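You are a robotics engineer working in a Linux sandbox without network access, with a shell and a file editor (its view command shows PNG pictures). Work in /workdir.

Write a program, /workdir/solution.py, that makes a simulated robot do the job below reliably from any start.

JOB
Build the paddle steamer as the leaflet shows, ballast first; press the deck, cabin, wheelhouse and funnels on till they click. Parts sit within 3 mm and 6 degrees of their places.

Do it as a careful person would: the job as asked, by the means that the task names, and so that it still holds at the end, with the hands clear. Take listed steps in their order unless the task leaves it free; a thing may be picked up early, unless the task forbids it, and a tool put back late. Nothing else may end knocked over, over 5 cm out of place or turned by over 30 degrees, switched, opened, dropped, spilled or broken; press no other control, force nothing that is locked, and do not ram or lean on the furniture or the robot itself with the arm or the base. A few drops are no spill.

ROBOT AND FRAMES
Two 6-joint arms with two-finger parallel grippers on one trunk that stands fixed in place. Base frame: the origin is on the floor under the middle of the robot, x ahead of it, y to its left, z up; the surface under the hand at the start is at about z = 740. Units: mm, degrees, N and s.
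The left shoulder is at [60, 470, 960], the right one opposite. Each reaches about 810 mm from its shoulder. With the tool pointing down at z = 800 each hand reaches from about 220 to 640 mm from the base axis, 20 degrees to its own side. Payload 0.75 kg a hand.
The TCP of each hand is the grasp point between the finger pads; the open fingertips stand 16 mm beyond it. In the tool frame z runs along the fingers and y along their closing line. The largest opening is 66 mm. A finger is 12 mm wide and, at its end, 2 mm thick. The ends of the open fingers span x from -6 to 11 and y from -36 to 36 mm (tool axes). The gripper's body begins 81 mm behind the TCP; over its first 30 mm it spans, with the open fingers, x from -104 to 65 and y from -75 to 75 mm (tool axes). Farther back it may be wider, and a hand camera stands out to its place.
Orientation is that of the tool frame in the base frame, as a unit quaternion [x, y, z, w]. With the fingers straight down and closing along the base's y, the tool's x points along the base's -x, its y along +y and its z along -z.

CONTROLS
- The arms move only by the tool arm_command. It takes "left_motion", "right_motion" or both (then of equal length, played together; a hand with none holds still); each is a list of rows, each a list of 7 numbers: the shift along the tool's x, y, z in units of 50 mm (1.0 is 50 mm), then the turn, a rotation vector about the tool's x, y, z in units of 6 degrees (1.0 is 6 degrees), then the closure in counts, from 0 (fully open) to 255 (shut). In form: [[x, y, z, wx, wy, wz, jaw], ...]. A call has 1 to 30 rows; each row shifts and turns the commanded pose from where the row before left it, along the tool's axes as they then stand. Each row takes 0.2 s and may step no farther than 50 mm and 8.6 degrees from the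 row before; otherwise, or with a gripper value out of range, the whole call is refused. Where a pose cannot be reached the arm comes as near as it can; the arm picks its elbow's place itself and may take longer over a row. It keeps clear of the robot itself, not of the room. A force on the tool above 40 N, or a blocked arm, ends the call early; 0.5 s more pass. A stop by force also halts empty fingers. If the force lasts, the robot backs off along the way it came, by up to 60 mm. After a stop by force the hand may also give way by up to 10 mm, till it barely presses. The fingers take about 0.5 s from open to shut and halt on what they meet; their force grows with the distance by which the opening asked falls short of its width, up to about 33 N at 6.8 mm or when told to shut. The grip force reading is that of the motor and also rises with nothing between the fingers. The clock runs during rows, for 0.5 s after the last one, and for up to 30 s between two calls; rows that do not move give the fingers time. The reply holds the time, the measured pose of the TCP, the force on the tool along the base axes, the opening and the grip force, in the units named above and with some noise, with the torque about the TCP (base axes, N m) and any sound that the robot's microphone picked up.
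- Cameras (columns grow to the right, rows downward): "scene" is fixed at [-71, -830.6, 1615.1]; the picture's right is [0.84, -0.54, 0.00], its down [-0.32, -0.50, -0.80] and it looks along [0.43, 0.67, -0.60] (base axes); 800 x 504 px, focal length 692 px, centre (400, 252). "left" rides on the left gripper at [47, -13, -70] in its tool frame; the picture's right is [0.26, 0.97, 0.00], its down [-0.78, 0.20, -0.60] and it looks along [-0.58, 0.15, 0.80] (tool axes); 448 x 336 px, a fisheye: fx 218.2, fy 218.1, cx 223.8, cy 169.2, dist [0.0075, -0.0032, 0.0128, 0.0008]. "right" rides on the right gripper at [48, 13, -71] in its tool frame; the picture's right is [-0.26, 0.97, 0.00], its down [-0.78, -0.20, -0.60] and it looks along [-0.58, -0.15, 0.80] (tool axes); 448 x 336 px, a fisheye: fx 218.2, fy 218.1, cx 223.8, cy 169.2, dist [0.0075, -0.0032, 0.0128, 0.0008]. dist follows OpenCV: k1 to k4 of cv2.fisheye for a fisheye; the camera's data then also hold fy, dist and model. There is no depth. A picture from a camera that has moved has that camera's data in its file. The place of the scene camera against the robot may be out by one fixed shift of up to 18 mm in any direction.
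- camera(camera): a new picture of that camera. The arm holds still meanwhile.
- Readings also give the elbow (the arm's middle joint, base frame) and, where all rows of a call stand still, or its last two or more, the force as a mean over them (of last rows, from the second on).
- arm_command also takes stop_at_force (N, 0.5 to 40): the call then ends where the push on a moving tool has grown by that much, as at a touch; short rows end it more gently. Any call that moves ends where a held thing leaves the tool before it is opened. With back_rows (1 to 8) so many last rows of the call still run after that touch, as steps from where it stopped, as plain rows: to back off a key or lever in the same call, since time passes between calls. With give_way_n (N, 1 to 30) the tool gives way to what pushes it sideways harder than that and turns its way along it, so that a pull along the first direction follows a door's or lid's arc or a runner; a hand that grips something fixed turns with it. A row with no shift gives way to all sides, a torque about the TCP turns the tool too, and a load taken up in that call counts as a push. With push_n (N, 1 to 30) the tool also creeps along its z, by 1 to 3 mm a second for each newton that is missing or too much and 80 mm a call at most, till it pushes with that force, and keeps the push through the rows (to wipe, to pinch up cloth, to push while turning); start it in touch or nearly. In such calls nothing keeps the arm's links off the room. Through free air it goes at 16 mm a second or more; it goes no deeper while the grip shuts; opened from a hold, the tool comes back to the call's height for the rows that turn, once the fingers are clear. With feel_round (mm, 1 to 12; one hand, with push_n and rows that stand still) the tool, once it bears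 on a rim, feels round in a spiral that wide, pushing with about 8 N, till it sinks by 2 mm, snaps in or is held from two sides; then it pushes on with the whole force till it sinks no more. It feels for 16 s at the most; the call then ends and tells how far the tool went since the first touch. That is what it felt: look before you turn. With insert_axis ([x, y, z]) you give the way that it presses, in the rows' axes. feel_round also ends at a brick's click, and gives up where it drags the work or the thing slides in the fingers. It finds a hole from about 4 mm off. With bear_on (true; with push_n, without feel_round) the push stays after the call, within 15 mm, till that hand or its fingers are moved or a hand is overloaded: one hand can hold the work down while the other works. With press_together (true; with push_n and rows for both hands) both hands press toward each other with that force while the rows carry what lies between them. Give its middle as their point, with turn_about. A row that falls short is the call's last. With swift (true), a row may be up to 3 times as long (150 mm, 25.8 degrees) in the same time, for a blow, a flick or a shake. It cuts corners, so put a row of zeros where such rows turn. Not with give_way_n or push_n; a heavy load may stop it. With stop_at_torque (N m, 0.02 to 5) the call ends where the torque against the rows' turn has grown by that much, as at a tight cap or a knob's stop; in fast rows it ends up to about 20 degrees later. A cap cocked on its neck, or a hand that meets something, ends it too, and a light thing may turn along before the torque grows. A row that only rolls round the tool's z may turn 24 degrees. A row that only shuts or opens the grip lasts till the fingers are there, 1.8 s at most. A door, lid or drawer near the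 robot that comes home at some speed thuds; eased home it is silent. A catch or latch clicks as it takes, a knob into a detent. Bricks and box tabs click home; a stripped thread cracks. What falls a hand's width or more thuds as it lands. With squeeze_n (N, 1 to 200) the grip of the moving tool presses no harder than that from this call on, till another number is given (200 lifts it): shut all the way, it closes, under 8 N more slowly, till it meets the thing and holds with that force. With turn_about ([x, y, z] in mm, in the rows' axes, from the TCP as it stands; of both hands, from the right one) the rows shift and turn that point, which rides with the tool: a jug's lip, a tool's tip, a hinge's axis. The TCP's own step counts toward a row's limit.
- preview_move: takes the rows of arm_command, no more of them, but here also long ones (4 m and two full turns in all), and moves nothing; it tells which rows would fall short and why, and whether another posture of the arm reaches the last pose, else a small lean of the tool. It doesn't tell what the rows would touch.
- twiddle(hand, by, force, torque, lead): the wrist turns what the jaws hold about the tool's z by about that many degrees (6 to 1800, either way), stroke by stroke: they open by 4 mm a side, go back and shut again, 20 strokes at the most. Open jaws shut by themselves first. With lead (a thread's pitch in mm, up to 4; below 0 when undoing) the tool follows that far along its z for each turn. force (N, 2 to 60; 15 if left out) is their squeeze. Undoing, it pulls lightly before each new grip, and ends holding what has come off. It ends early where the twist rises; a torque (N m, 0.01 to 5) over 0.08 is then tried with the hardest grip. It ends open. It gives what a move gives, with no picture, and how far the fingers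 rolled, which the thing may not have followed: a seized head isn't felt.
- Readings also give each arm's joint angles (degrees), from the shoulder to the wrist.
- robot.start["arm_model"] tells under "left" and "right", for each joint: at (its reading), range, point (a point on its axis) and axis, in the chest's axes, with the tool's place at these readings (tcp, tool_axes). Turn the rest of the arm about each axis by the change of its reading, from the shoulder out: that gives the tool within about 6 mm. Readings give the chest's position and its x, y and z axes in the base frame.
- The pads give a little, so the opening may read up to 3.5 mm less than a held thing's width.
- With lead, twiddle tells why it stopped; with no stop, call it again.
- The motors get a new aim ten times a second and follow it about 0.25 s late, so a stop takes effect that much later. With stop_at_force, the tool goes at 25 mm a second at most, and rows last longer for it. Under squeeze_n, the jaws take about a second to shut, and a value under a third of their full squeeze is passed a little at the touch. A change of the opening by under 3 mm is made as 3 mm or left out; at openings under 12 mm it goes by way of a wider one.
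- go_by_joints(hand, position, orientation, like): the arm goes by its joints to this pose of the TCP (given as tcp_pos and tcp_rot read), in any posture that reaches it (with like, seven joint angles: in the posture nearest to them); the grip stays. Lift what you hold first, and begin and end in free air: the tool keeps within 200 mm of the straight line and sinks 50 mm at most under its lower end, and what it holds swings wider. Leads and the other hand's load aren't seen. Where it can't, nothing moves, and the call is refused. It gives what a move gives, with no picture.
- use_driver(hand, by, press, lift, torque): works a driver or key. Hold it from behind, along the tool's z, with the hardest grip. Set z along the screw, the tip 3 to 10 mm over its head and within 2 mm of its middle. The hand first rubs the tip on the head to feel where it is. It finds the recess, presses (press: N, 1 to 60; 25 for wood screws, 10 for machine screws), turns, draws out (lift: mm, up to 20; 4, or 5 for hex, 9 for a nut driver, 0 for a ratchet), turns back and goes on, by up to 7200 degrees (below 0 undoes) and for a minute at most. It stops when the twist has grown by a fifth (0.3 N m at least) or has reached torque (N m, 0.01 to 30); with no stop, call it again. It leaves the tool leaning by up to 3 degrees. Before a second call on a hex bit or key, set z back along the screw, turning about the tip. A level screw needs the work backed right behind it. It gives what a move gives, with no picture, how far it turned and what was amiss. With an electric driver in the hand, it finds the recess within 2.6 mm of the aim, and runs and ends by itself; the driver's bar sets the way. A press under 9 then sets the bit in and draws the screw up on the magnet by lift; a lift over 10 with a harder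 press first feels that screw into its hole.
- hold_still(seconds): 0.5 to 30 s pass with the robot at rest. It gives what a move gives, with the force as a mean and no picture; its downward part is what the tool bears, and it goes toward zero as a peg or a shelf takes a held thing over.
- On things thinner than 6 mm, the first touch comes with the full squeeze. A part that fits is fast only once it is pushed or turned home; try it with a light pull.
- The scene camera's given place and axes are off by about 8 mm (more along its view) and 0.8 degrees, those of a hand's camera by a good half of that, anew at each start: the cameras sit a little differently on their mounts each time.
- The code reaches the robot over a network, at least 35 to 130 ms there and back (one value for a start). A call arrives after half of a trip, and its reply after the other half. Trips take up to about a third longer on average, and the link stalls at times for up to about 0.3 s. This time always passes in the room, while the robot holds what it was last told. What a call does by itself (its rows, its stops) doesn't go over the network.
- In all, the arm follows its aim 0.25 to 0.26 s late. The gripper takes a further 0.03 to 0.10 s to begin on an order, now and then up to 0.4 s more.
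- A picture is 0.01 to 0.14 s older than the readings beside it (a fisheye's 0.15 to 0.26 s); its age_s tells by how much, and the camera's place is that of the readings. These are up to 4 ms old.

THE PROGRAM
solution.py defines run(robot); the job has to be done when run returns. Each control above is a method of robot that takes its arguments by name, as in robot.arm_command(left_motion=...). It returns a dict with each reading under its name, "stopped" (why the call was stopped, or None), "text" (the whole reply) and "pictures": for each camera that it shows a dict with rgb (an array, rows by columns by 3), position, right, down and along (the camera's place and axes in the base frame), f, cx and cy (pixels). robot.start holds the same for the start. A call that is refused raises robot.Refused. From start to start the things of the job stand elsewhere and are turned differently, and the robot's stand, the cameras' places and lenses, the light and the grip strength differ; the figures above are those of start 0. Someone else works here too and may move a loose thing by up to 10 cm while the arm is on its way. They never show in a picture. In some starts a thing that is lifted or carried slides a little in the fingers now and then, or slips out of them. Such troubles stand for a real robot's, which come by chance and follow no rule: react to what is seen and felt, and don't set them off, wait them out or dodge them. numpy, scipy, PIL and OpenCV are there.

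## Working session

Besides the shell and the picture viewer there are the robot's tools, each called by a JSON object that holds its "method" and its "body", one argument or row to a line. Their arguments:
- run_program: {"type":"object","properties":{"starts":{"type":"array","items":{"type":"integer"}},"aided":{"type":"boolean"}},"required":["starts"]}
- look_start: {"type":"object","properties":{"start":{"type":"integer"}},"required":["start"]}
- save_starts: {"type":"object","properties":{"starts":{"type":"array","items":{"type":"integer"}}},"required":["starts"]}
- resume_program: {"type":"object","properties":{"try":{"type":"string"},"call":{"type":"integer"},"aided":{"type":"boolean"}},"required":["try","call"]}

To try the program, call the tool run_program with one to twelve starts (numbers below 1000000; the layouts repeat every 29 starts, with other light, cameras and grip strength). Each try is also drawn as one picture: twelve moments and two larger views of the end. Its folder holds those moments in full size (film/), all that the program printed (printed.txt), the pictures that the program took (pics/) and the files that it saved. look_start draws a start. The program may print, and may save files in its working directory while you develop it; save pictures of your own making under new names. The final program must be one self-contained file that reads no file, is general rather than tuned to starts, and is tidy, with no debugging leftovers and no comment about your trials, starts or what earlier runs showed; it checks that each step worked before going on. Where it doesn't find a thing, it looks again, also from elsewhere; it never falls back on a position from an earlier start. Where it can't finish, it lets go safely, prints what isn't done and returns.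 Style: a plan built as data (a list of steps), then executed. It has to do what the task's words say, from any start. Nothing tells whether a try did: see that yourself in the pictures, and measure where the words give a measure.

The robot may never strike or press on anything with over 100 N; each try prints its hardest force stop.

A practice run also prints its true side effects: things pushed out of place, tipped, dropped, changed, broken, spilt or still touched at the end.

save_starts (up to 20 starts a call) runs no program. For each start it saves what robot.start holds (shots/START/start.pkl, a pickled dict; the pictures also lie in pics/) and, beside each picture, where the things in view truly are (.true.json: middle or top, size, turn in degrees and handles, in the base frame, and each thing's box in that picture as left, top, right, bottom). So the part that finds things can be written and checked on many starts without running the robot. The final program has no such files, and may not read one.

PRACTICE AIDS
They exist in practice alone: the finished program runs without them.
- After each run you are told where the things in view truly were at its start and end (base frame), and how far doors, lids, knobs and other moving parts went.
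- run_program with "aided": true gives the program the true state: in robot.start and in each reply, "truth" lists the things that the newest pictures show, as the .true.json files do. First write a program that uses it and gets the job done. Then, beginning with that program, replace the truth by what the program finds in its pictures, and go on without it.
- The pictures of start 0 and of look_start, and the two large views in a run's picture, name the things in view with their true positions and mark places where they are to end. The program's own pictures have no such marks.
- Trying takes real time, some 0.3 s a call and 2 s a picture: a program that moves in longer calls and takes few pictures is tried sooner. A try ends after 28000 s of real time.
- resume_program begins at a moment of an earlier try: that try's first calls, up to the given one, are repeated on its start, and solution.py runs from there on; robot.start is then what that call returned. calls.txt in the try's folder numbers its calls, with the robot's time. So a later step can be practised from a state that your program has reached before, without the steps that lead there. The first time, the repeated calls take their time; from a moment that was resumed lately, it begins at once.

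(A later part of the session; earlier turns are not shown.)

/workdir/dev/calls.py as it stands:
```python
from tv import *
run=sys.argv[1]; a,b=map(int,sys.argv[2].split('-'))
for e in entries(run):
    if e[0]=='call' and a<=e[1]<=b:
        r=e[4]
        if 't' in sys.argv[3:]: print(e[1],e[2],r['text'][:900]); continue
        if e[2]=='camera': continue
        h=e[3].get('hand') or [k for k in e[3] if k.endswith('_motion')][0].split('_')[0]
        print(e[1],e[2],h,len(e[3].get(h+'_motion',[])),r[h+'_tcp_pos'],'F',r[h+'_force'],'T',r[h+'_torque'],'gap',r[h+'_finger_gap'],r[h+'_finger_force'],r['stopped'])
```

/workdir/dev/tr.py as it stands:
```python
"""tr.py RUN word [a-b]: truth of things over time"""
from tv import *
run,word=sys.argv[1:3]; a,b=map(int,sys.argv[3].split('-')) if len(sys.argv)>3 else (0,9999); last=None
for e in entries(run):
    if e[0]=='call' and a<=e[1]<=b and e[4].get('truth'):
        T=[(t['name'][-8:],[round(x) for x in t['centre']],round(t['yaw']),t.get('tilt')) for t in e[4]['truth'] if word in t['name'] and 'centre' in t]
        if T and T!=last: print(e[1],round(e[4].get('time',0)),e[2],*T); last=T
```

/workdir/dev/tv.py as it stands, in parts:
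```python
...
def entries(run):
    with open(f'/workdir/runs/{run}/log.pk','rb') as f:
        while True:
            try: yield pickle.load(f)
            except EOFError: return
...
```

```bash
cd /workdir; cat dev/ed.py; cat src/a_geom.py; cat src/j_scan.py
```

```text
def sub(p,*pairs):
    p='/workdir/'+p; s=open(p).read()
    for a,b in zip(pairs[::2],pairs[1::2]):
        assert s.count(a)==1,(p,a,s.count(a)); s=s.replace(a,b)
    open(p,'w').write(s)
"""Builds the toy paddle steamer with two arms and their hand cameras.

Parts are found by colour, located by fitting 3D models to the edges in the pictures,
and fitted together under visual control. Lengths are in mm, angles in degrees.
"""
import itertools
from contextlib import suppress
from dataclasses import dataclass, field, replace

import cv2
import numpy as np
from scipy.ndimage import binary_fill_holes
from scipy.optimize import least_squares
from scipy.spatial import ConvexHull, cKDTree
from scipy.spatial.transform import Rotation

# ---------------------------------------------------------------- poses (4 x 4 matrices)

X, Y, Z = np.eye(3)


def unit(v):
    v = np.asarray(v, float)
    return v / (np.linalg.norm(v, axis=-1, keepdims=True) + 1e-12)


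def turn(vector):
    """Rotation matrix of a rotation vector in degrees."""
    return cv2.Rodrigues(np.radians(np.asarray(vector, float)))[0]


def turns(axis, angles):
    """Rotation matrices about one unit axis, for an array of angles."""
    cross, angles = np.cross(np.eye(3), axis), np.radians(angles)[..., None, None]
    return np.eye(3) + np.sin(angles) * cross + (1 - np.cos(angles)) * (cross @ cross)


def turn_vector(matrix):
    return Rotation.from_matrix(matrix[..., :3, :3]).as_rotvec(degrees=True)


def pose(position=(0, 0, 0), rotation=np.eye(3)):
    result = np.zeros(np.broadcast_shapes(np.shape(position)[:-1], np.shape(rotation)[:-2]) + (4, 4))
    result[..., :3, :3], result[..., :3, 3], result[..., 3, 3] = rotation, position, 1
    return result


def spin(vector):
    return pose(rotation=turn(vector))


def inverse(frame):
    return np.linalg.inv(frame)


def apply(frame, points):
    """The points as the frame places them; for a stack of frames, one set of points each."""
    origin = frame[:3, 3] if frame.ndim == 2 else frame[..., None, :3, 3]
    return np.asarray(points, float) @ frame[..., :3, :3].swapaxes(-1, -2) + origin


def shifted(frame, shift):
    return pose(frame[..., :3, 3] + shift, frame[..., :3, :3])


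def nudged(frame, change):
    """The frame shifted by change[:3] and turned about its own origin by change[3:], in the outer axes."""
    return pose(frame[:3, 3] + change[:3], turn(change[3:]) @ frame[:3, :3])


def difference(frame, reference):
    """The change for which nudged(reference, change) is the frame."""
    return np.concatenate([(frame - reference)[..., :3, 3], turn_vector(frame @ inverse(reference))], -1)


def angle_between(a, b):
    return np.degrees(np.arccos(np.clip((unit(a) * unit(b)).sum(-1), -1, 1)))


def swing(a, b):
    """The shortest rotation that takes direction a to direction b."""
    axis = np.cross(a, b)
    if np.linalg.norm(axis) < 1e-9:
        axis = np.cross(a, X if abs(unit(a)[0]) < 0.9 else Y)
    return turn(unit(axis) * angle_between(a, b))


def heading(vector):
    return np.degrees(np.arctan2(vector[1], vector[0]))


# ---------------------------------------------------------------- keeping track of the loose parts

SEARCH_ORDER = ("hull", "deck", "cabin", "wheelhouse", "wheel", "lifebuoy", "funnel", "barrel", "mast", "pennant",
                "funnel top", "ballast")
GOOD = 1.2          # a score that leaves no doubt


def cover(view, kind, frame, others):
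    """How well the colours bear out a part at a pose (-1 to 1), and the share of it that the picture can show."""
    corners = view.project(apply(frame, kind.shape.corners))
    step = max(0.8, np.ptp(corners, axis=0).max() / 45)
    grid = np.stack(np.meshgrid(*(np.arange(a - 4 * step, b + 5 * step, step) for a, b in zip(corners.min(0), corners.max(0)))), -1)
    pixels = grid.reshape(-1, 2)
    rays = view.rays(pixels)
    depth, paints, _ = cast(view.eye, rays, [(kind.shape, frame)])
    other_depth, other_paints, _ = cast(view.eye, rays, others)
    clear, inside = view.shows(pixels) & (sample(view.open, pixels) > 0.5), np.isfinite(depth)
    shown = inside & clear & (depth < other_depth)
    filled = binary_fill_holes(inside.reshape(grid.shape[:2])).astype(np.uint8)
    ring = (cv2.dilate(filled, np.ones((9, 9))) > filled).ravel() & clear & (other_paints != kind.paint)
    telling = shown & (paints != "mirror")
    own = view.likeness(pixels[telling], paints[telling]) @ (other_paints[telling] != kind.paint) / (telling.sum() + 1)
    spill = 0.25 if kind.paint == "tan" else sample(view.like(kind.paint), pixels[ring]).sum() / (ring.sum() + 1)
    return own - spill, shown.sum() / (inside.sum() + 1)


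def about_middle(kind, frame, covariance):
    """The covariance of a part's pose, from that of a frame at its middle."""
    arm = lever(frame[:3, 3] - kind.middle(frame))
    return arm @ covariance @ arm.T


def weigh(room, views, kind, guess, covariance, schedule=MEDIUM, but=None):
    """Fits a part to the pictures, and scores it by its edges and its colours."""
    others = [thing.solid for thing in room.things if thing is not but and thing.score > thing.kind.least]
    found = fit(views, [(kind.shape, pose())], guess, about_middle(kind, guess, covariance), schedule, others,
                WOBBLE if len(views) > 1 else None, 160 * max(1, kind.shape.radius / 30))
    covers, shares = np.array([cover(view, kind, found.frame, others) for view in views]).T
    score = found.quality + covers @ shares / (shares.sum() + 1e-6) - 0.3 * max(0, 1.3 - shares.sum())
    return Thing(kind, found.frame, found.covariance, score)


def best_views(views, point, radius):
    """The pictures, three at the most, that show the surroundings of a point best."""
    around = point + 0.6 * radius * np.array([X, Y, -X, -Y, 0 * X])
    worth = [(view.shows(view.project(around)) * sample(view.open, view.project(around))).mean()
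             / np.linalg.norm(point - view.eye) for view in views]
    return [views[number] for number in np.argsort(worth)[::-1][:3] if worth[number] > 1 / 650]


def patches(room, view, kind):
    """The patches of a kind's paint, of about its size, that nothing known explains: promise, middle pixel and radius."""
    mask, gap, speck = (view.like(kind.paint) * view.open > 0.5).astype(np.uint8), 5, 2
    if kind.paint == "tan":         # the table has the same colour, but lacks the sharp shading
        mask, gap, speck = cv2.erode(mask, np.ones((5, 5))) * (view.crispness() > 0.4), 25, 11
    for thing in room.things:
        if thing.score > thing.kind.least and (thing.kind.paint != "tan" or kind.paint in ("tan", "brown")):
            drawn = silhouette(thing.kind, thing.frame, lambda points: view.project(points).clip(-999, 999), mask.shape)
            mask *= cv2.dilate(drawn, np.ones((7, 7))) == 0
    mask = cv2.morphologyEx(cv2.morphologyEx(mask, cv2.MORPH_CLOSE, np.ones((gap, gap))), cv2.MORPH_OPEN, np.ones((speck, speck)))
    found = []
    for outline in cv2.findContours(mask, cv2.RETR_EXTERNAL, cv2.CHAIN_APPROX_NONE)[0]:
        middle, radius = cv2.minEnclosingCircle(outline)
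        spot = view.on_level(middle, TABLE + 20)
        scale = np.linalg.norm(spot - view.eye) / view.focal[0]
        share = cv2.contourArea(cv2.convexHull(outline)) * scale ** 2 / kind.bulk
        if (0.2 < share < 4 and scale < 1.6 and angle_between(view.eye - spot, Z) < 55
                and (spot[:2] > TABLE_FROM).all() and (spot[:2] < TABLE_TO).all()):
            crisp = np.percentile(sample(view.crispness(), outline[:, 0]), 30)
            found.append((crisp * min(share, 0.8, 1.2 / share) / scale, np.array(middle), radius * scale))
    return found


def footings(room, view, kind, pixel, rest):
    """The heights, and leans over a board's edge, at which a part seen at that pixel may lie."""
    height = kind.middle(kind.resting(turn(rest), 0 * Z))[2]
    found = [(TABLE, None)] * bool(room.ground(view.on_level(pixel, TABLE + height), -15) == TABLE)
    for thing in room.platforms:
        spot = view.on_level(pixel, thing.level + height)
        beyond = thing.beyond(spot)
        if beyond.max() < 10 and room.ground(spot, -8) < thing.level + 3:
            found.append((thing.level, None))
        if thing in room.boards and -10 < beyond.max() < kind.shape.radius + 8:
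            found.append((TABLE, turn(np.cross(Z, thing.outward[beyond.argmax()]) * np.degrees(BOARD / 1.3 / kind.shape.radius))))
        if thing in room.boards and beyond.max() < 0 and kind.name == "lifebuoy":
            found.append((thing.level + STAND, None))
    return found


def explain(room, views, view, kind, pixel, span):
    """The likeliest way for a part of that kind to lie where one of the pictures has that pixel."""
    views = list({view: 0, **dict.fromkeys(best_views(views, view.on_level(pixel, TABLE + 20), kind.shape.radius))})[:3]
    found = []
    for rest in kind.rests:
        for ground, lean in footings(room, view, kind, pixel, rest):
            covariance = doubt([5, 5, 0.8], [0.7, 0.7, 15]) if lean is None else doubt([5, 5, 3], [8, 8, 15])
            for guess in guesses(view, kind, pixel, span, ground, rest, np.eye(3) if lean is None else lean):
                found.append(weigh(room, views, kind, guess, covariance))
                found[-1].score -= kind.odd * (rest != kind.rests[0]) + 0.07 * (rest == INVERTED) + 0.04 * (lean is not None)
    return sorted(found, key=lambda thing: -thing.score)[:1]


def scan(room, views):
    """Looks through the pictures for the parts that are still to be fitted and not well known yet."""
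    for kind in (KINDS[name] for name in SEARCH_ORDER):
        tried = []
        while sum(thing.score > GOOD for thing in room.lying(kind)) < room.wanted(kind) and len(tried) < 8:
            options = [(promise, view, pixel, radius) for view in views for promise, pixel, radius in patches(room, view, kind)
                       if not any(view is other and np.linalg.norm(pixel - place) < 6 for other, place in tried)]
            if not options:
                break
            _, view, pixel, radius = max(options, key=lambda option: option[0])
            tried.append((view, pixel))
            for thing in explain(room, views, view, kind, pixel, max(radius, kind.shape.radius) * 0.7):
                room.add(thing)


def review(room, views, target=None):
    """Brings the loose parts up to date with new pictures; the target is worked out afresh."""
    if not views:
        room.loose = [thing for thing in room.loose if thing is not target]
    for thing in [thing for thing in room.loose if thing is not target] + [target] * (target in room.loose):
        kind, others = thing.kind, [other.solid for other in room.things if other is not thing]
        near = [view for view in views if np.linalg.norm(thing.middle - view.eye) < 200 + kind.shape.radius
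                and cover(view, kind, thing.frame, others)[1] > 0.7]
        if thing is target or (near and thing in room.loose):
            room.loose.remove(thing)
            near = near or views
            found = [weigh(room, near, kind, thing.frame, doubt([4, 4, 1], [1.5, 1.5, 5]))]
            if thing is target or found[0].score < kind.least:
                found[0].score -= 0.05
                found += explain(room, near, near[-1], kind, near[-1].project(thing.middle), 0.5 * kind.shape.radius + 5)
            best = max(found, key=lambda thing: thing.score)
            if kind.name == "ballast":      # no picture tells on which side it lies, so what is known of that is kept
                best.frame = min(best.frame, best.frame @ QUARTER_ROLL, key=lambda frame: -abs(frame[:3, 2] @ thing.frame[:3, 2]))
            room.add(best)
    scan(room, views)
```

```bash
cd /workdir; cat src/l_survey.py src/e_fit.py src/f_search.py; cat build.py; cat dev/hook.py
```

```text
# ---------------------------------------------------------------- the first look round, and calibration

OFFSET_DOUBT = np.array([1.2, 0.6, 0.6, 3, 2.5, 3])
CELL = 4
TABLE_CELLS = np.stack(np.meshgrid(*(np.arange(a, b, CELL) for a, b in zip(TABLE_FROM, TABLE_TO)), TABLE + BOARD), -1)[:, :, 0]
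WOOD = np.array([1.15, 1, 0.74])


def balance_white(arm, views):
    """Sets the camera's gains so that the table's wood has its usual colour."""
    wood = []
    for view in views:
        pixels = view.project(TABLE_CELLS[10:-10, 10:-50])
        colours = sample(view.rgb, pixels[view.shows(pixels) & (sample(view.open, pixels) == 1)])
        hue, saturation, value = cv2.cvtColor(colours[None] / 255, cv2.COLOR_RGB2HSV)[0].T
        wood.append(colours[(abs(hue - 40) < 18) & (saturation > 0.12) & (value > 0.3)])
    wood = np.vstack(wood)
    arm.gains = arm.gains * WOOD / np.median(wood / wood[:, 1:2], 0)
    for view in views:
        view.develop(arm.gains)


def find_mount(arm, views):
    """Finds how the camera sits on the hand, from where the fingers show in its pictures."""
    for view in views:
        view.frame, view.fingers = arm.mount, []
    about_camera = lever(-arm.mount[:3, 3])
    found = fit(views, [(fingers(views[0].gap), pose())], pose(), about_camera @ doubt(4.5, 0.3) @ about_camera.T,
                ((30, 12), (20, 8), *FAR[2:]), limit=600)
    arm.mount = inverse(found.frame) @ arm.mount
    for view in views:
        arm.placed(view)


def paint_map(views, paint):
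    """How much each cell of the table looks like the paint; near pictures count most."""
    total, weight = 0, 1e-3
    for view in views:
        pixels = view.project(TABLE_CELLS)
        clear = view.shows(pixels) * sample(view.open, pixels) * (300 / np.linalg.norm(TABLE_CELLS - view.eye, axis=-1)) ** 4
        total, weight = total + clear * sample(view.like(paint), pixels), weight + clear
    return total / weight


def hull_spot(views):
    red = cv2.blur(paint_map(views, "red"), (110 // CELL, 110 // CELL))
    return TABLE_CELLS[np.unravel_index(red.argmax(), red.shape)] - BOARD * Z


def find_boards(views):
    teal = cv2.morphologyEx((paint_map(views, "teal") > 0.5).astype(np.uint8), cv2.MORPH_CLOSE, np.ones((3, 3)))
    boards = []
    for outline in cv2.findContours(teal, cv2.RETR_EXTERNAL, cv2.CHAIN_APPROX_SIMPLE)[0]:
        middle, (length, width), yaw = cv2.minAreaRect(outline)
        if min(length, width) * CELL > 180:
            guess = pose([*TABLE_FROM + np.array(middle) * CELL, TABLE], turn(Z * (yaw + 90 * (length > width))))
            found = fit(views, [(KINDS["board"].shape, pose())], guess, doubt([15, 15, 0.1], [0.1, 0.1, 5]), FAR[1:-1],
                        wobble=doubt(2, 0.7), limit=200)
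            boards.append(Thing(KINDS["board"], found.frame))
    return boards


def find_leaflet(views):
    """Tries places for the leaflet, and takes the one with most white just within its outline and least just beyond."""
    kind = KINDS["leaflet"]
    foot = [(0, y, 10, 0, y, -20) for y in range(-200, 201, 40)]
    sides = [(0, 198 * side, z, 0, 225 * side, z) for side in (1, -1) for z in (10, 40, 70)]
    probes = apply(spin(Y * 27), np.reshape(foot + sides, (-1, 3)))
    probes[:, 0] += np.minimum(probes[:, 2], 0)
    probes[:, 2] = np.maximum(probes[:, 2], 0)
    frames = np.array([pose([x, y, TABLE], turn(Z * yaw)) for x in range(560, 840, 10) for y in range(-300, 301, 20)
                       for yaw in range(-12, 13, 4)])
    points, total, weight = apply(frames, probes), 0, 0.1
    for view in views:
        pixels = view.project(points)
        clear = view.shows(pixels) * sample(view.open, pixels) * (300 / np.linalg.norm(points - view.eye, axis=-1)) ** 2
        total, weight = total + clear * sample(view.like("white"), pixels), weight + clear
    white = total / weight
    guess = frames[(white[:, ::2] * (1 - white[:, 1::2])).sum(1).argmax()]
    return Thing(kind, fit(views, [(kind.shape, pose())], guess, doubt([10, 15, 0.1], [0.1, 1, 3]), FAR[1:-1],
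                           wobble=doubt(2, 0.7), limit=200).frame)


def sighting(view, landmark, starts, prior, schedule):
    """What one picture tells of a landmark: its pose against the camera, and a weight for the errors of that."""
    solids = [(landmark.kind.shape, pose())]
    found = max((fit([view], solids, start, prior, schedule, limit=300) for start in starts), key=lambda f: f.quality)
    found = fit([view], solids, found.frame, doubt(15, 5), NEAR, limit=900)
    if found.quality < 0.38 or found.length < (450 if landmark.kind.name == "hull" else 120):
        return []
    arm = lever(found.frame[:3, 3] - view.eye)
    spread = np.linalg.inv(found.evidence + 1e-4 * np.eye(6)) + doubt(0.5, [0.7, 0.7, 0.2]) + arm @ doubt(0.4, 0.1) @ arm.T
    return [(view, landmark, inverse(view.frame) @ found.frame, np.linalg.cholesky(np.linalg.inv(spread)).T)]


def calibrate(arms, sightings):
    """Finds the joints' offsets and the landmarks' places on the table that make all the sightings agree."""
    views, seen, relatives, weights = zip(*sightings)
    landmarks, reads = list(dict.fromkeys(seen)), np.array([view.read for view in views])
    which, owners = [landmarks.index(landmark) for landmark in seen], [arms.index(view.arm) for view in views]

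    def unpack(values):
        frames = [nudged(landmark.frame, np.array([x, y, 0, 0, 0, yaw]) * 30)
                  for landmark, (x, y, yaw) in zip(landmarks, values[12:].reshape(-1, 3))]
        return values[:12].reshape(2, 6) * OFFSET_DOUBT, np.array(frames)

    def misses(values):
        offsets, frames = unpack(values)
        cameras = np.array([arm.pose_at(reads + offset) @ arm.mount for arm, offset in zip(arms, offsets)])
        errors = difference(cameras[owners, np.arange(len(views))] @ relatives, frames[which])
        return np.r_[np.einsum("nij,nj->ni", weights, errors).ravel(), values]

    values = np.zeros(12 + 3 * len(landmarks))
    for loss in ("soft_l1", "cauchy"):
        values = least_squares(misses, values, loss=loss, f_scale=2, max_nfev=30).x
    offsets, frames = unpack(values)
    for arm, offset in zip(arms, offsets):
        arm.offsets = offset
    for landmark, frame in zip(landmarks, frames):
        landmark.frame = frame


def look(room, arm, point, distance, earlier=(), floor=TABLE + 70):
    """Takes a picture of a point, from a side unlike those of the earlier pictures."""
    tool = viewpoint(room, arm, point, distance, [view.fingers[0][1] for view in earlier if view.arm is arm], floor)
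    if tool is None:
        raise Mishap(f"the {arm.name} camera cannot look there")
    arm.set_opening(WIDEST, at_once=False)
    travel(room, arm, tool, floor - 5)
    return arm.snap()


def table_spots(arm):
    """Points on an arm's half of the table whose surroundings together cover it."""
    return [np.array([x, y * arm.side, TABLE]) for x, y in ((330, 200), (310, 450), (520, 450), (700, 450), (720, 260), (560, 210))]


def survey(room, arms):
    """Looks over the whole table with each camera, calibrates the arms, and finds what stands there."""
    views, sightings, hull = [], [], Thing(KINDS["hull"], pose())
    park(room, arms[1])
    for arm in arms:
        for spot in table_spots(arm):
            views.append(look(room, arm, spot, 235, views, TABLE + 125))
        balance_white(arm, views[-6:])
        find_mount(arm, views[-6:])
        hull.frame = pose(hull_spot(views))
        for _ in range(4):
            views.append(look(room, arm, hull.middle, 170, views, TABLE + 95))
            starts = guesses(views[-1], hull.kind, views[-1].project(hull_spot(views[-1:])), 90, TABLE)
            for found in sighting(views[-1], hull, starts, doubt(15, 5), FAR):
                sightings.append(found)
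                hull.frame = hull.kind.resting(turn(Z * heading((views[-1].frame @ found[2])[:, 0])),
                                               np.r_[hull.kind.middle(views[-1].frame @ found[2])[:2], TABLE])
        park(room, arm)
    if len(sightings) < 3:
        raise Mishap("the hull was not found")
    calibrate(arms, sightings)
    room.boards = find_boards([view.arm.placed(view) for view in views])
    calibrate(arms, [found for view in views for landmark in [*room.boards, hull]
                     for found in sighting(view, landmark, [landmark.frame], doubt(4, 1.5), MEDIUM)])
    room.leaflet, room.loose = [find_leaflet([view.arm.placed(view) for view in views])], [hull]
    scan(room, views)
    trace("survey", "", views, [(t.kind.name, t.frame, t.score) for t in room.boards + room.leaflet + room.loose])  # DEV
# Schedules of (search reach, expected miss), both in pixels.
NEAR = ((4, 1.5), (3, 0.8))
MEDIUM = ((10, 4), (6, 2), *NEAR)
FAR = ((26, 10), (18, 7), (14, 5), *MEDIUM)


def doubt(shift, tilt, axes=None):
    """Covariance of a pose: deviations in mm and degrees, one for all three axes or one each."""
    scale = np.kron(np.eye(2), np.eye(3) if axes is None else axes) * np.r_[np.ones(3) * shift, np.ones(3) * tilt]
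    return scale @ scale.T


def lever(offset):
    """Turns a small change of pose about one point into the same change about a point at that offset."""
    result = np.eye(6)
    result[:3, 3:] = np.radians(np.cross(np.eye(3), offset)).T
    return result


@dataclass
class Fit:
    frame: np.ndarray
    covariance: np.ndarray
    evidence: np.ndarray    # what the pictures alone tell, as an information matrix
    quality: float          # the share of the expected edges that the pictures bear out
    length: float           # of the expected edges, in pixels


def fit(views, solids, guess, prior, schedule, others=(), wobble=None, limit=500, start=None):
    """Moves a rigid group of (shape, place) pairs till its edges lie on those in the pictures.

    prior is the covariance of the guess; wobble that of each camera's own pose, if it is uncertain.
    """
    frame = guess if start is None else start
    offsets = np.zeros((len(views), 6))
    belief = np.linalg.inv(prior)
    for reach, spread in schedule:
        found = []
        for view, offset in zip(views, offsets):
            seen = nudged(frame, offset)
            placed = [(shape, seen @ place) for shape, place in solids]
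            found.append([])
            for solid in placed:
                edges = Edges(view, *solid, [*others, *(other for other in placed if other is not solid)], limit)
                if len(edges.points):
                    arms = apply(solid[1], edges.points) - seen[:3, 3]
                    found[-1].append((edges.search(reach), np.c_[edges.pull, np.radians(np.cross(arms, edges.pull))]))
        change, before = np.zeros(6), offsets.copy()
        for _ in range(4):
            evidence, pull, support, length, terms = np.zeros((6, 6)), np.zeros(6), 0, 1e-6, []
            for view, groups, offset, old in zip(views, found, offsets, before):
                normal, right = np.zeros((6, 6)), np.zeros(6)
                for edges, slopes in groups:
                    misses, weights = edges.match(slopes @ (change + offset - old), spread)
                    support += edges.lengths @ np.where(edges.same, 0.25 * weights, weights)
                    length += edges.lengths @ np.where(edges.same, 0.08, 1)
                    weights = weights * edges.lengths * edges.clarity / (8 * spread ** 2)
                    normal += slopes.T @ (slopes * weights[:, None])
                    right += slopes.T @ (weights * misses)
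                arm = lever(frame[:3, 3] - view.eye)
                slack = np.zeros((6, 6)) if wobble is None else arm @ wobble @ arm.T
                damp = np.linalg.inv(np.eye(6) + normal @ slack)
                terms.append((slack, damp @ (right + normal @ offset), damp @ normal))
                evidence, pull = evidence + terms[-1][2], pull + terms[-1][1]
            step = np.linalg.solve(evidence + belief, pull - belief @ (difference(frame, guess) + change))
            change += step
            offsets = np.array([slack @ (right - normal @ step) for slack, right, normal in terms])
        frame = nudged(frame, change)
    return Fit(frame, np.linalg.inv(evidence + belief), evidence, support / length, length)
# ---------------------------------------------------------------- finding things in pictures


def silhouette(kind, frame, project, size):
    """A picture of the part's lofts, each in its own grey."""
    image = np.zeros(size, np.uint8)
    for number, loft in enumerate(kind.lofts):
        corners = np.round(project(apply(frame, loft.rings.reshape(-1, 3))) * 16).astype(np.int32)
        cv2.fillConvexPoly(image, cv2.convexHull(corners), 200 if number else 100, cv2.LINE_8, 4)
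    return image


def grain(image, softness):
    """The strength and direction of an image's edges, in two channels that ignore which side is brighter."""
    image = np.atleast_3d(cv2.GaussianBlur(image.astype(np.float32), (0, 0), 0.7))
    across, down = (np.atleast_3d(cv2.Sobel(image, -1, *order)) / 8 for order in ((1, 0), (0, 1)))
    power = (across ** 2 + down ** 2).mean(2, keepdims=True)
    return np.dstack([(across ** 2 - down ** 2).mean(2), (2 * across * down).mean(2)]) / (power + softness ** 2)


def guesses(view, kind, pixel, span, ground, rest=UPRIGHT, lean=np.eye(3), count=2):
    """The poses, lying on the ground within the span of where the pixel looks, that best explain the picture there."""
    height = kind.middle(kind.resting(lean @ turn(rest), ground * Z))[2]
    level = view.on_level(pixel, height)
    spot, cell = np.r_[level[:2], ground], kind.shape.radius / (26 if kind.shape.radius > 45 else 15)
    slant = np.linalg.norm(level - view.eye) / max(view.eye[2] - height, 1)
    half, slack = int(kind.shape.radius * min(slant, 2.2) * 1.15 / cell) + 3, int(span / cell) + 1
    steps = np.arange(-half - slack, half + slack + 1) * cell
    pixels = view.project(level + steps[None, :, None] * X + steps[:, None, None] * Y)
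    open_ = view.shows(pixels) * sample(view.open, pixels)
    paint = (sample(view.like(kind.paint), pixels) - 0.5) * open_
    lines = grain(np.log(sample(view.rgb, pixels) + 30), 0.03) * cv2.erode(open_, np.ones((5, 5)))[..., None]
    scene = np.dstack([paint, cv2.GaussianBlur(lines, (0, 0), 1)]).astype(np.float32)

    def project(points):
        rays = points - view.eye
        flat = view.eye + rays * ((height - view.eye[2]) / np.minimum(rays[:, 2:], -1))
        return np.clip((flat - level)[:, :2] / cell + half, -1000, 1000)

    upright = abs(turn(rest)[2, 2])
    arc = 360 / (kind.folds or 360) if upright > 0.99 else 180 if kind.flips and upright < 0.1 else 360
    found = []
    for yaw in np.arange(0, arc, 5 if kind.shape.radius > 100 else 15):
        frame = kind.resting(lean @ turn(Z * yaw) @ turn(rest), spot)
        drawn = painted = silhouette(kind, frame, project, (2 * half + 1,) * 2)
        if kind.paint == "steel":       # only its top shows the metal; the sides mirror the table
            painted = silhouette(kind, pose(Z * (2 * height - ground), np.diag([1, 1, 0])) @ frame, project, drawn.shape)
        inside, edges = (painted > 0).astype(np.float32), grain(drawn, 8)
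        ring = cv2.dilate(inside, np.ones((5, 5))) - inside
        region = inside / (inside.sum() + 1) - ring / (ring.sum() + 1)
        template = np.dstack([region * (0.4 if kind.paint == "tan" else 1), edges / ((edges ** 2).sum() + 1)])
        _, score, _, place = cv2.minMaxLoc(cv2.matchTemplate(scene, template.astype(np.float32), cv2.TM_CCORR))
        found.append((score, yaw, shifted(frame, np.r_[np.subtract(place, slack), 0] * cell)))
    best = []
    for _, yaw, frame in sorted(found, key=lambda entry: -entry[0]):
        if all(abs((yaw - other + arc / 2) % arc - arc / 2) > 25 for other, _ in best):
            best.append((yaw, frame))
    return [frame for _, frame in best[:count]]
import glob,sys
src='\n\n'.join(open(f).read().strip('\n')+'\n' for f in sorted(glob.glob('/workdir/src/[a-z]_*.py')))
if not sys.argv[1:]: src=''.join(l for l in src.splitlines(True) if not l.rstrip().endswith('# DEV'))
for extra in sys.argv[1:]: src+='\n\n'+open(f'/workdir/dev/{extra}.py').read()
compile(src,'solution.py','exec')
open('/workdir/solution.py','w').write(src)
import pickle as _pk, os as _os, time as _time
np.set_printoptions(suppress=True, precision=2, linewidth=200)
def _dump(o):
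    if isinstance(o, Kind): return ('K', o.name)
    if isinstance(o, _Proxy): return ('R',)
    if isinstance(o, (Builder, Room, Arm, Thing, Pinch)):
        if id(o) in _seen: return ('ref', id(o))
        _seen.add(id(o)); return ('O', type(o).__name__, id(o), {k: _dump(v) for k, v in vars(o).items() if k not in ('views', 'sounds')})
    if isinstance(o, list): return ('L', [_dump(x) for x in o])
    if isinstance(o, dict): return ('D', {k: _dump(v) for k, v in o.items()})
    return ('V', o)
def _load(d, robot, memo):
    if d[0] == 'K': return KINDS[d[1]]
    if d[0] == 'R': return robot
    if d[0] == 'ref': return memo[d[1]]
    if d[0] == 'O':
        o = memo[d[2]] = object.__new__(globals()[d[1]]); o.clicked = False
        for k, v in d[3].items(): setattr(o, k, _load(v, robot, memo))
        return o
    if d[0] == 'L': return [_load(x, robot, memo) for x in d[1]]
    if d[0] == 'D': return {k: _load(v, robot, memo) for k, v in d[1].items()}
    return d[1]
class _Proxy:
    def __init__(s, robot): s.robot, s.start, s.Refused, s.n, s.t, s.last = robot, robot.start, robot.Refused, 0, robot.start['time'], robot.start; s.mark, s.step = 10**6, None
    def __getattr__(s, name):
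        def call(**k):
            if s.n - getattr(s, 'mark') > 260: raise _Stop
            s.n += 1; r = getattr(s.robot, name)(**k); s.t = r.get('time', s.t); s.last = r
            with open('log.pk', 'ab') as f: _pk.dump(('call', s.n, name, k, {a: b for a, b in r.items() if a != 'pictures'}), f)
            heard = [l for l in r['text'].split('\n') if any(w in l.lower() for w in ('heard', 'sound', 'click', 'thud', 'microphone'))]
            if heard or r.get('stopped'): trace('  !', f"{r.get('stopped') or ''} {heard}"[:200])
            return r
        return call
def trace(tag, name, views=(), things=(), **k):
    f = lambda v: f'{v:.2f}' if isinstance(v, float) else ' '.join(f'{x:.1f}' if len(v) > 2 else f'{x:.2f}' for x in v) if isinstance(v, (np.ndarray, list)) and np.ndim(v) == 1 else '' if isinstance(v, np.ndarray) else str(v)
    with open('trace.txt', 'a') as o: o.write(f'{_R.n} {_R.t:.0f}s {tag} {name} ' + ' '.join(f'{a}[{f(v)}]' for a, v in k.items()) + '\n')
    with open('log.pk', 'ab') as o:
        _pk.dump(('trace', _R.n, tag, name, [dict(pic=dict(rgb=v.raw, f=v.focal[0], fy=v.focal[1], cx=v.centre[0], cy=v.centre[1], dist=v.fisheye), gains=v.arm.gains, frame=v.frame, tool=v.fingers[0][1], gap=v.gap, arm=v.arm.name) for v in views], list(things), k), o)
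def checkpoint(builder, step):
    global _seen; _seen = set()
    if _R.step != step.name: _R.mark, _R.step = _R.n, step.name
    _pk.dump((_dump(builder), step.name), open(f'cp{_R.n}.pk', 'wb')); trace('==', step.name, cpu=_time.process_time() - _T0)
    if _os.path.exists('/workdir/stop.txt') and (step.name in open('/workdir/stop.txt').read().split('\n') or 'now' in open('/workdir/stop.txt').read()): raise _Stop
class _Stop(Exception): pass
_run, _survey, _Builder, _carry = run, survey, Builder, Builder.carry_out
def run(robot):
    global _R, survey, Builder, _T0
    _R = _Proxy(robot); _T0 = _time.process_time()
    if robot.start['time'] > 5:
        path = open('/workdir/resume.txt').read().strip(); state, name = _pk.load(open(path, 'rb')); _R.n = int(path.split('cp')[-1][:-3])
        b = _load(state, _R, {}); survey = _Builder.count_parts = lambda *a: None; _Builder.__init__ = lambda s, r: vars(s).update(vars(b))
    try: _run(_R)
    except _Stop: pass
    print(f'calls {_R.n} time {_R.t:.0f} cpu {_time.process_time() - _T0:.0f}')
_aim = Builder.aim
def _biased(self, arm, step, twin):
    seat, view = _aim(self, arm, step, twin)
    return (shifted(seat, np.array(eval(open('/workdir/bias.txt').read()))) if _os.path.exists('/workdir/bias.txt') else seat), view
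Builder.aim = _biased
```

```bash
cd /workdir/dev; export OMP_NUM_THREADS=1 OPENBLAS_NUM_THREADS=1; ls ../runs | tr '\n' ' '; du -sh ../runs; df -h /workdir | tail -1; grep -h "MISHAP" ../runs/01[6-9]*/trace.txt ../runs/02*/trace.txt | sed 's/^[0-9]* [0-9]*s MISHAP //' | sed 's/row [0-9]*/row N/' | cut -c1-90 | sort | uniq -c | sort -rn
```

```text
003_start0 004_start12 004_start18 004_start3 005_start18 005_start3 006_start12 006_start18 006_start3 006_start7 007_start12 007_start3 008_start3 009_start12 009_start3 010_start3 011_start12 011_start3 012_start1 012_start10 012_start14 012_start16 012_start19 012_start2 012_start23 012_start8 013_start14 013_start8 014_start14 014_start19 014_start2 014_start8 015_start19 016_start10 016_start14 016_start16 016_start2 016_start3 016_start8 017_start10 017_start16 018_start0 019_start10 019_start11 019_start13 019_start15 019_start17 019_start20 019_start4 019_start5 019_start6 019_start9 020_start32 020_start39 020_start41 020_start48 021_start39 022_start39 023_start30 023_start31 023_start35 023_start44 023_start52 023_start54 023_start56 023_start57 4.3G	../runs
/dev/vda        252G  6.5G   75G   8% /
     15 the lifebuoy cannot be brought anywhere as it is held 
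     11 the funnel top cannot be gripped where it lies 
      9 the left arm fell short: stopped in row N (left hand): it sank and bears again, or is held
      8 the wheelhouse does not go home 
      8 the left camera cannot look there 
      8 the fingers missed the pennant 
      5 the right arm was stopped: stopped in row N (right hand): the force on the tool passed its
      4 no mast was found 
      3 the right arm fell short: stopped in row N (right hand): the held thing left the tool; the
      3 the pennant cannot be gripped where it lies 
      3 the left arm fell short: stopped in row N (left hand): the held thing left the tool; the c
      3 the funnel top is not where it was 
      3 the fore funnel top does not go home 
      2 the right arm fell short: stopped in row N (right hand): the force on the tool passed its 
      2 the mast is not where it was 
      2 the mast cannot be gripped where it lies 
      2 the left arm fell short: out of reach 
      2 the funnel is not where it was 
      2 the fingers missed the funnel 
      2 the fingers missed the barrel 
      2 the aft funnel top does not go home 
      1 the starboard barrel does not go home 
      1 the right arm fell short: stopped in row N (right hand): it sank and bears again, or is he
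      1 the right arm fell short: out of reach 
      1 the port barrel does not go on 
      1 the pennant does not go home 
      1 the mast is not in its place 
      1 the funnel cannot be gripped where it lies 
      1 the fore ballast does not go on 
      1 the fingers missed the funnel top 
      1 the aft funnel does not go home 
```

```bash
cd /workdir/dev; export OMP_NUM_THREADS=1 OPENBLAS_NUM_THREADS=1; cat > mv.py <<'EOF'
"""mv.py RUN...: things that jumped while no hand was near"""
from tv import *
import glob,os
for run in sorted(os.path.basename(p) for a in sys.argv[1:] for p in glob.glob('/workdir/runs/'+a)):
    if not os.path.exists(f'/workdir/runs/{run}/log.pk'): continue
    seen={}; held=[]; step='survey'
    for e in entries(run):
        if e[0]=='trace' and e[2]=='==': step=e[3]
        if e[0]!='call': continue
        r=e[4]
        for s in ('left','right'):
            if s+'_tcp_pos' in r and r[s+'_finger_force']>3: held.append((e[1],np.array(r[s+'_tcp_pos'])))
        for t in r.get('truth') or []:
            if 'centre' not in t: continue
            c=np.array(t['centre']); L=seen.setdefault(t['name'],[])
            if not any(np.linalg.norm(c-x)<12 for _,x in L):
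                cnt=2 if any(w in t['name'] for w in ('ballast','barrel','buoy','funnel')) else 1
                if len(L)>=cnt and c[2]<800 and not any(np.linalg.norm(p-c)<90 for n,p in held[-25:]) and np.linalg.norm(c[:2]-[280,-40])>130: print(run,e[1],step,t['name'],c.round(),'earlier',[(n,x.round()) for n,x in L][:2])
                L.append((e[1],c))
EOF
python mv.py '01[3-9]*' '02*'
```

```text
013_start14 150 deck steamer deck [725. 365. 787.] earlier [(1, array([727., 365., 761.]))]
013_start14 153 deck steamer deck [521.  18. 779.] earlier [(1, array([727., 365., 761.])), (150, array([725., 365., 787.]))]
013_start14 155 deck steamer deck [520.  18. 755.] earlier [(1, array([727., 365., 761.])), (150, array([725., 365., 787.]))]
014_start14 329 starboard barrel paddle wheel [291. 110. 770.] earlier [(1, array([525., 448., 774.])), (128, array([526., 448., 801.]))]
016_start10 193 deck steamer deck [739. 359. 788.] earlier [(1, array([739., 358., 761.]))]
016_start10 195 deck steamer deck [370. 297. 780.] earlier [(1, array([739., 358., 761.])), (193, array([739., 359., 788.]))]
016_start10 198 deck steamer deck [369. 297. 758.] earlier [(1, array([739., 358., 761.])), (193, array([739., 359., 788.]))]
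016_start10 287 port barrel paddle wheel [263. 115. 770.] earlier [(1, array([535., 434., 774.])), (165, array([535., 434., 803.]))]
016_start16 214 deck steamer deck [731. 263. 786.] earlier [(1, array([730., 262., 761.]))]
016_start16 216 deck steamer deck [379. 340. 778.] earlier [(1, array([730., 262., 761.])), (214, array([731., 263., 786.]))]
016_start16 220 deck steamer deck [380. 339. 758.] earlier [(1, array([730., 262., 761.])), (214, array([731., 263., 786.]))]
016_start2 211 deck steamer deck [374. 338. 775.] earlier [(1, array([734., 274., 761.])), (210, array([733., 273., 790.]))]
016_start2 271 port barrel toy barrel [ 290. -180.  750.] earlier [(1, array([ 342., -481.,  750.])), (1, array([ 349., -322.,  750.]))]
016_start2 272 port barrel toy barrel [ 307. -192.  750.] earlier [(1, array([ 342., -481.,  750.])), (1, array([ 349., -322.,  750.]))]
016_start3 226 deck steamer deck [746. 373. 787.] earlier [(1, array([749., 373., 761.]))]
016_start3 228 deck steamer deck [398. 297. 776.] earlier [(1, array([749., 373., 761.])), (226, array([746., 373., 787.]))]
016_start3 231 deck steamer deck [396. 298. 760.] earlier [(1, array([749., 373., 761.])), (226, array([746., 373., 787.]))]
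016_start8 419 aft funnel steamer funnel [589. -82. 750.] earlier [(1, array([ 498., -121.,  750.])), (418, array([ 534., -104.,  750.]))]
017_start10 191 deck steamer deck [738. 358. 787.] earlier [(1, array([739., 358., 761.]))]
017_start10 193 deck steamer deck [369. 297. 779.] earlier [(1, array([739., 358., 761.])), (191, array([738., 358., 787.]))]
017_start10 196 deck steamer deck [369. 297. 759.] earlier [(1, array([739., 358., 761.])), (191, array([738., 358., 787.]))]
017_start10 454 aft funnel funnel top [ 617. -167.  755.] earlier [(1, array([ 611., -195.,  755.])), (1, array([ 575., -238.,  755.]))]
017_start10 454 aft funnel funnel top [ 586. -214.  755.] earlier [(1, array([ 611., -195.,  755.])), (1, array([ 575., -238.,  755.]))]
017_start10 454 aft funnel toy mast [ 638. -326.  796.] earlier [(1, array([ 610., -360.,  796.]))]
017_start10 454 aft funnel toy pennant [ 415. -320.  759.] earlier [(1, array([ 393., -324.,  759.]))]
017_start10 472 aft funnel funnel top [ 578. -311.  755.] earlier [(1, array([ 611., -195.,  755.])), (1, array([ 575., -238.,  755.]))]
017_start10 472 aft funnel funnel top [ 528. -335.  755.] earlier [(1, array([ 611., -195.,  755.])), (1, array([ 575., -238.,  755.]))]
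017_start10 472 aft funnel toy pennant [ 327. -340.  759.] earlier [(1, array([ 393., -324.,  759.])), (454, array([ 415., -320.,  759.]))]
017_start10 472 aft funnel steamer funnel [ 635. -350.  758.] earlier [(1, array([ 679., -208.,  758.])), (454, array([ 683., -172.,  758.]))]
017_start10 477 aft funnel funnel top [ 522. -362.  755.] earlier [(1, array([ 611., -195.,  755.])), (1, array([ 575., -238.,  755.]))]
017_start10 477 aft funnel funnel top [ 466. -369.  755.] earlier [(1, array([ 611., -195.,  755.])), (1, array([ 575., -238.,  755.]))]
017_start10 477 aft funnel toy pennant [ 274. -309.  759.] earlier [(1, array([ 393., -324.,  759.])), (454, array([ 415., -320.,  759.]))]
017_start10 477 aft funnel steamer funnel [ 563. -417.  758.] earlier [(1, array([ 679., -208.,  758.])), (454, array([ 683., -172.,  758.]))]
017_start10 548 fore funnel funnel top [ 479. -363.  755.] earlier [(1, array([ 611., -195.,  755.])), (1, array([ 575., -238.,  755.]))]
017_start10 549 fore funnel toy pennant [ 286. -310.  759.] earlier [(1, array([ 393., -324.,  759.])), (454, array([ 415., -320.,  759.]))]
017_start10 555 fore funnel funnel top [ 485. -350.  755.] earlier [(1, array([ 611., -195.,  755.])), (1, array([ 575., -238.,  755.]))]
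017_start10 796 aft funnel top toy pennant [ 289. -293.  759.] earlier [(1, array([ 393., -324.,  759.])), (454, array([ 415., -320.,  759.]))]
017_start16 235 deck steamer deck [730. 263. 785.] earlier [(1, array([730., 262., 761.]))]
017_start16 237 deck steamer deck [378. 342. 777.] earlier [(1, array([730., 262., 761.])), (235, array([730., 263., 785.]))]
017_start16 241 deck steamer deck [381. 341. 757.] earlier [(1, array([730., 262., 761.])), (235, array([730., 263., 785.]))]
019_start4 102 survey toy barrel [ 455. -497.  754.] earlier [(1, array([ 491., -424.,  754.])), (1, array([ 241., -314.,  754.]))]
020_start32 221 deck steamer deck [749. 374. 788.] earlier [(1, array([749., 373., 761.]))]
020_start32 223 deck steamer deck [377. 379. 786.] earlier [(1, array([749., 373., 761.])), (221, array([749., 374., 788.]))]
020_start32 227 deck steamer deck [379. 377. 758.] earlier [(1, array([749., 373., 761.])), (221, array([749., 374., 788.]))]
020_start39 219 deck steamer deck [739. 358. 789.] earlier [(1, array([739., 358., 761.]))]
020_start39 221 deck steamer deck [369. 297. 779.] earlier [(1, array([739., 358., 761.])), (219, array([739., 358., 789.]))]
020_start39 224 deck steamer deck [369. 297. 758.] earlier [(1, array([739., 358., 761.])), (219, array([739., 358., 789.]))]
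020_start41 251 deck steamer deck [718. 263. 786.] earlier [(1, array([720., 263., 761.]))]
020_start41 253 deck steamer deck [363. 277. 777.] earlier [(1, array([720., 263., 761.])), (251, array([718., 263., 786.]))]
020_start41 256 deck steamer deck [364. 278. 756.] earlier [(1, array([720., 263., 761.])), (251, array([718., 263., 786.]))]
023_start30 207 deck steamer deck [741. 309. 786.] earlier [(1, array([743., 308., 761.]))]
023_start30 209 deck steamer deck [375. 340. 785.] earlier [(1, array([743., 308., 761.])), (207, array([741., 309., 786.]))]
023_start30 213 deck steamer deck [376. 342. 759.] earlier [(1, array([743., 308., 761.])), (207, array([741., 309., 786.]))]
023_start44 322 deck steamer deck [717. 328. 788.] earlier [(1, array([717., 328., 761.]))]
023_start44 324 deck steamer deck [363. 279. 779.] earlier [(1, array([717., 328., 761.])), (322, array([717., 328., 788.]))]
023_start44 327 deck steamer deck [365. 279. 760.] earlier [(1, array([717., 328., 761.])), (322, array([717., 328., 788.]))]
023_start52 124 fore ballast ballast block [446. 236. 750.] earlier [(1, array([557., 332., 758.])), (1, array([534., 263., 750.]))]
023_start54 247 deck steamer deck [760. 380. 786.] earlier [(1, array([762., 379., 761.]))]
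023_start54 250 deck steamer deck [395. 359. 779.] earlier [(1, array([762., 379., 761.])), (247, array([760., 380., 786.]))]
023_start54 253 deck steamer deck [395. 361. 758.] earlier [(1, array([762., 379., 761.])), (247, array([760., 380., 786.]))]
023_start56 253 deck steamer deck [721. 262. 792.] earlier [(1, array([720., 263., 761.]))]
023_start56 255 deck steamer deck [356. 358. 778.] earlier [(1, array([720., 263., 761.])), (253, array([721., 262., 792.]))]
023_start56 258 deck steamer deck [355. 359. 757.] earlier [(1, array([720., 263., 761.])), (253, array([721., 262., 792.]))]
023_start57 272 deck steamer deck [362. 341. 753.] earlier [(1, array([707., 342., 761.])), (271, array([705., 341., 778.]))]
```

```bash
cd /workdir/dev; export OMP_NUM_THREADS=1 OPENBLAS_NUM_THREADS=1; python tr.py 019_start4 barrel | head; python calls.py 019_start4 94-104 | cut -c1-220; head -12 ../runs/019_start4/trace.txt | cut -c1-150; echo; python tr.py 023_start52 ballast 1-130 | head -20; grep -l "not where it was" ../runs/*/trace.txt
```

```text
1 1 go_by_joints ('y barrel', [491, -424, 754], 88, 0) ('y barrel', [241, -314, 754], 51, 0)
102 216 arm_command ('y barrel', [455, -497, 754], 87, 0) ('y barrel', [241, -314, 754], 51, 0)
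95 go_by_joints right 0 [249.2, -310.8, 828.3] F [-0.4, -0.2, -0.9] T [-0.02, 0.0, 0.01] gap 66.0 0.0 None
96 arm_command right 21 [243.9, -326.3, 828.6] F [-0.6, 1.2, -1.2] T [-0.05, 0.06, -0.03] gap 66.0 0.2 None
98 go_by_joints right 0 [243.9, -326.4, 828.6] F [0.5, 0.4, -1.9] T [-0.03, 0.05, -0.01] gap 66.0 0.0 None
99 arm_command right 14 [484.4, -432.2, 830.5] F [-1.0, 0.3, -0.3] T [-0.06, 0.04, 0.02] gap 66.0 0.0 None
101 go_by_joints right 0 [484.5, -432.2, 830.5] F [0.0, 0.7, 0.3] T [-0.02, 0.0, -0.02] gap 66.0 0.0 None
102 arm_command right 22 [500.3, -427.1, 831.0] F [-0.2, -1.2, -0.1] T [0.03, -0.01, 0.0] gap 66.0 0.1 None
104 go_by_joints right 0 [500.4, -427.1, 831.1] F [0.9, -0.3, -0.8] T [0.0, -0.02, 0.0] gap 66.0 0.0 None
70 135s survey  
76 162s find cabin score[1.73]
84 179s find lifebuoy score[1.31 1.30]
91 194s find funnel score[1.41 1.38]
97 206s find barrel score[1.25 1.00]
103 216s find barrel score[1.25 0.68]
109 227s find barrel score[1.36 1.25]
115 239s find funnel top score[1.38 1.16]
115 239s counted  
115 239s == hull cpu[23.78]

1 1 go_by_joints ('st block', [557, 332, 758], -149, 0) ('st block', [534, 263, 750], -170, 90)
124 277 arm_command ('st block', [557, 332, 758], -149, 0) ('st block', [446, 236, 750], -168, 90)
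../runs/014_start2/trace.txt
../runs/016_start8/trace.txt
../runs/017_start10/trace.txt
../runs/020_start48/trace.txt
```

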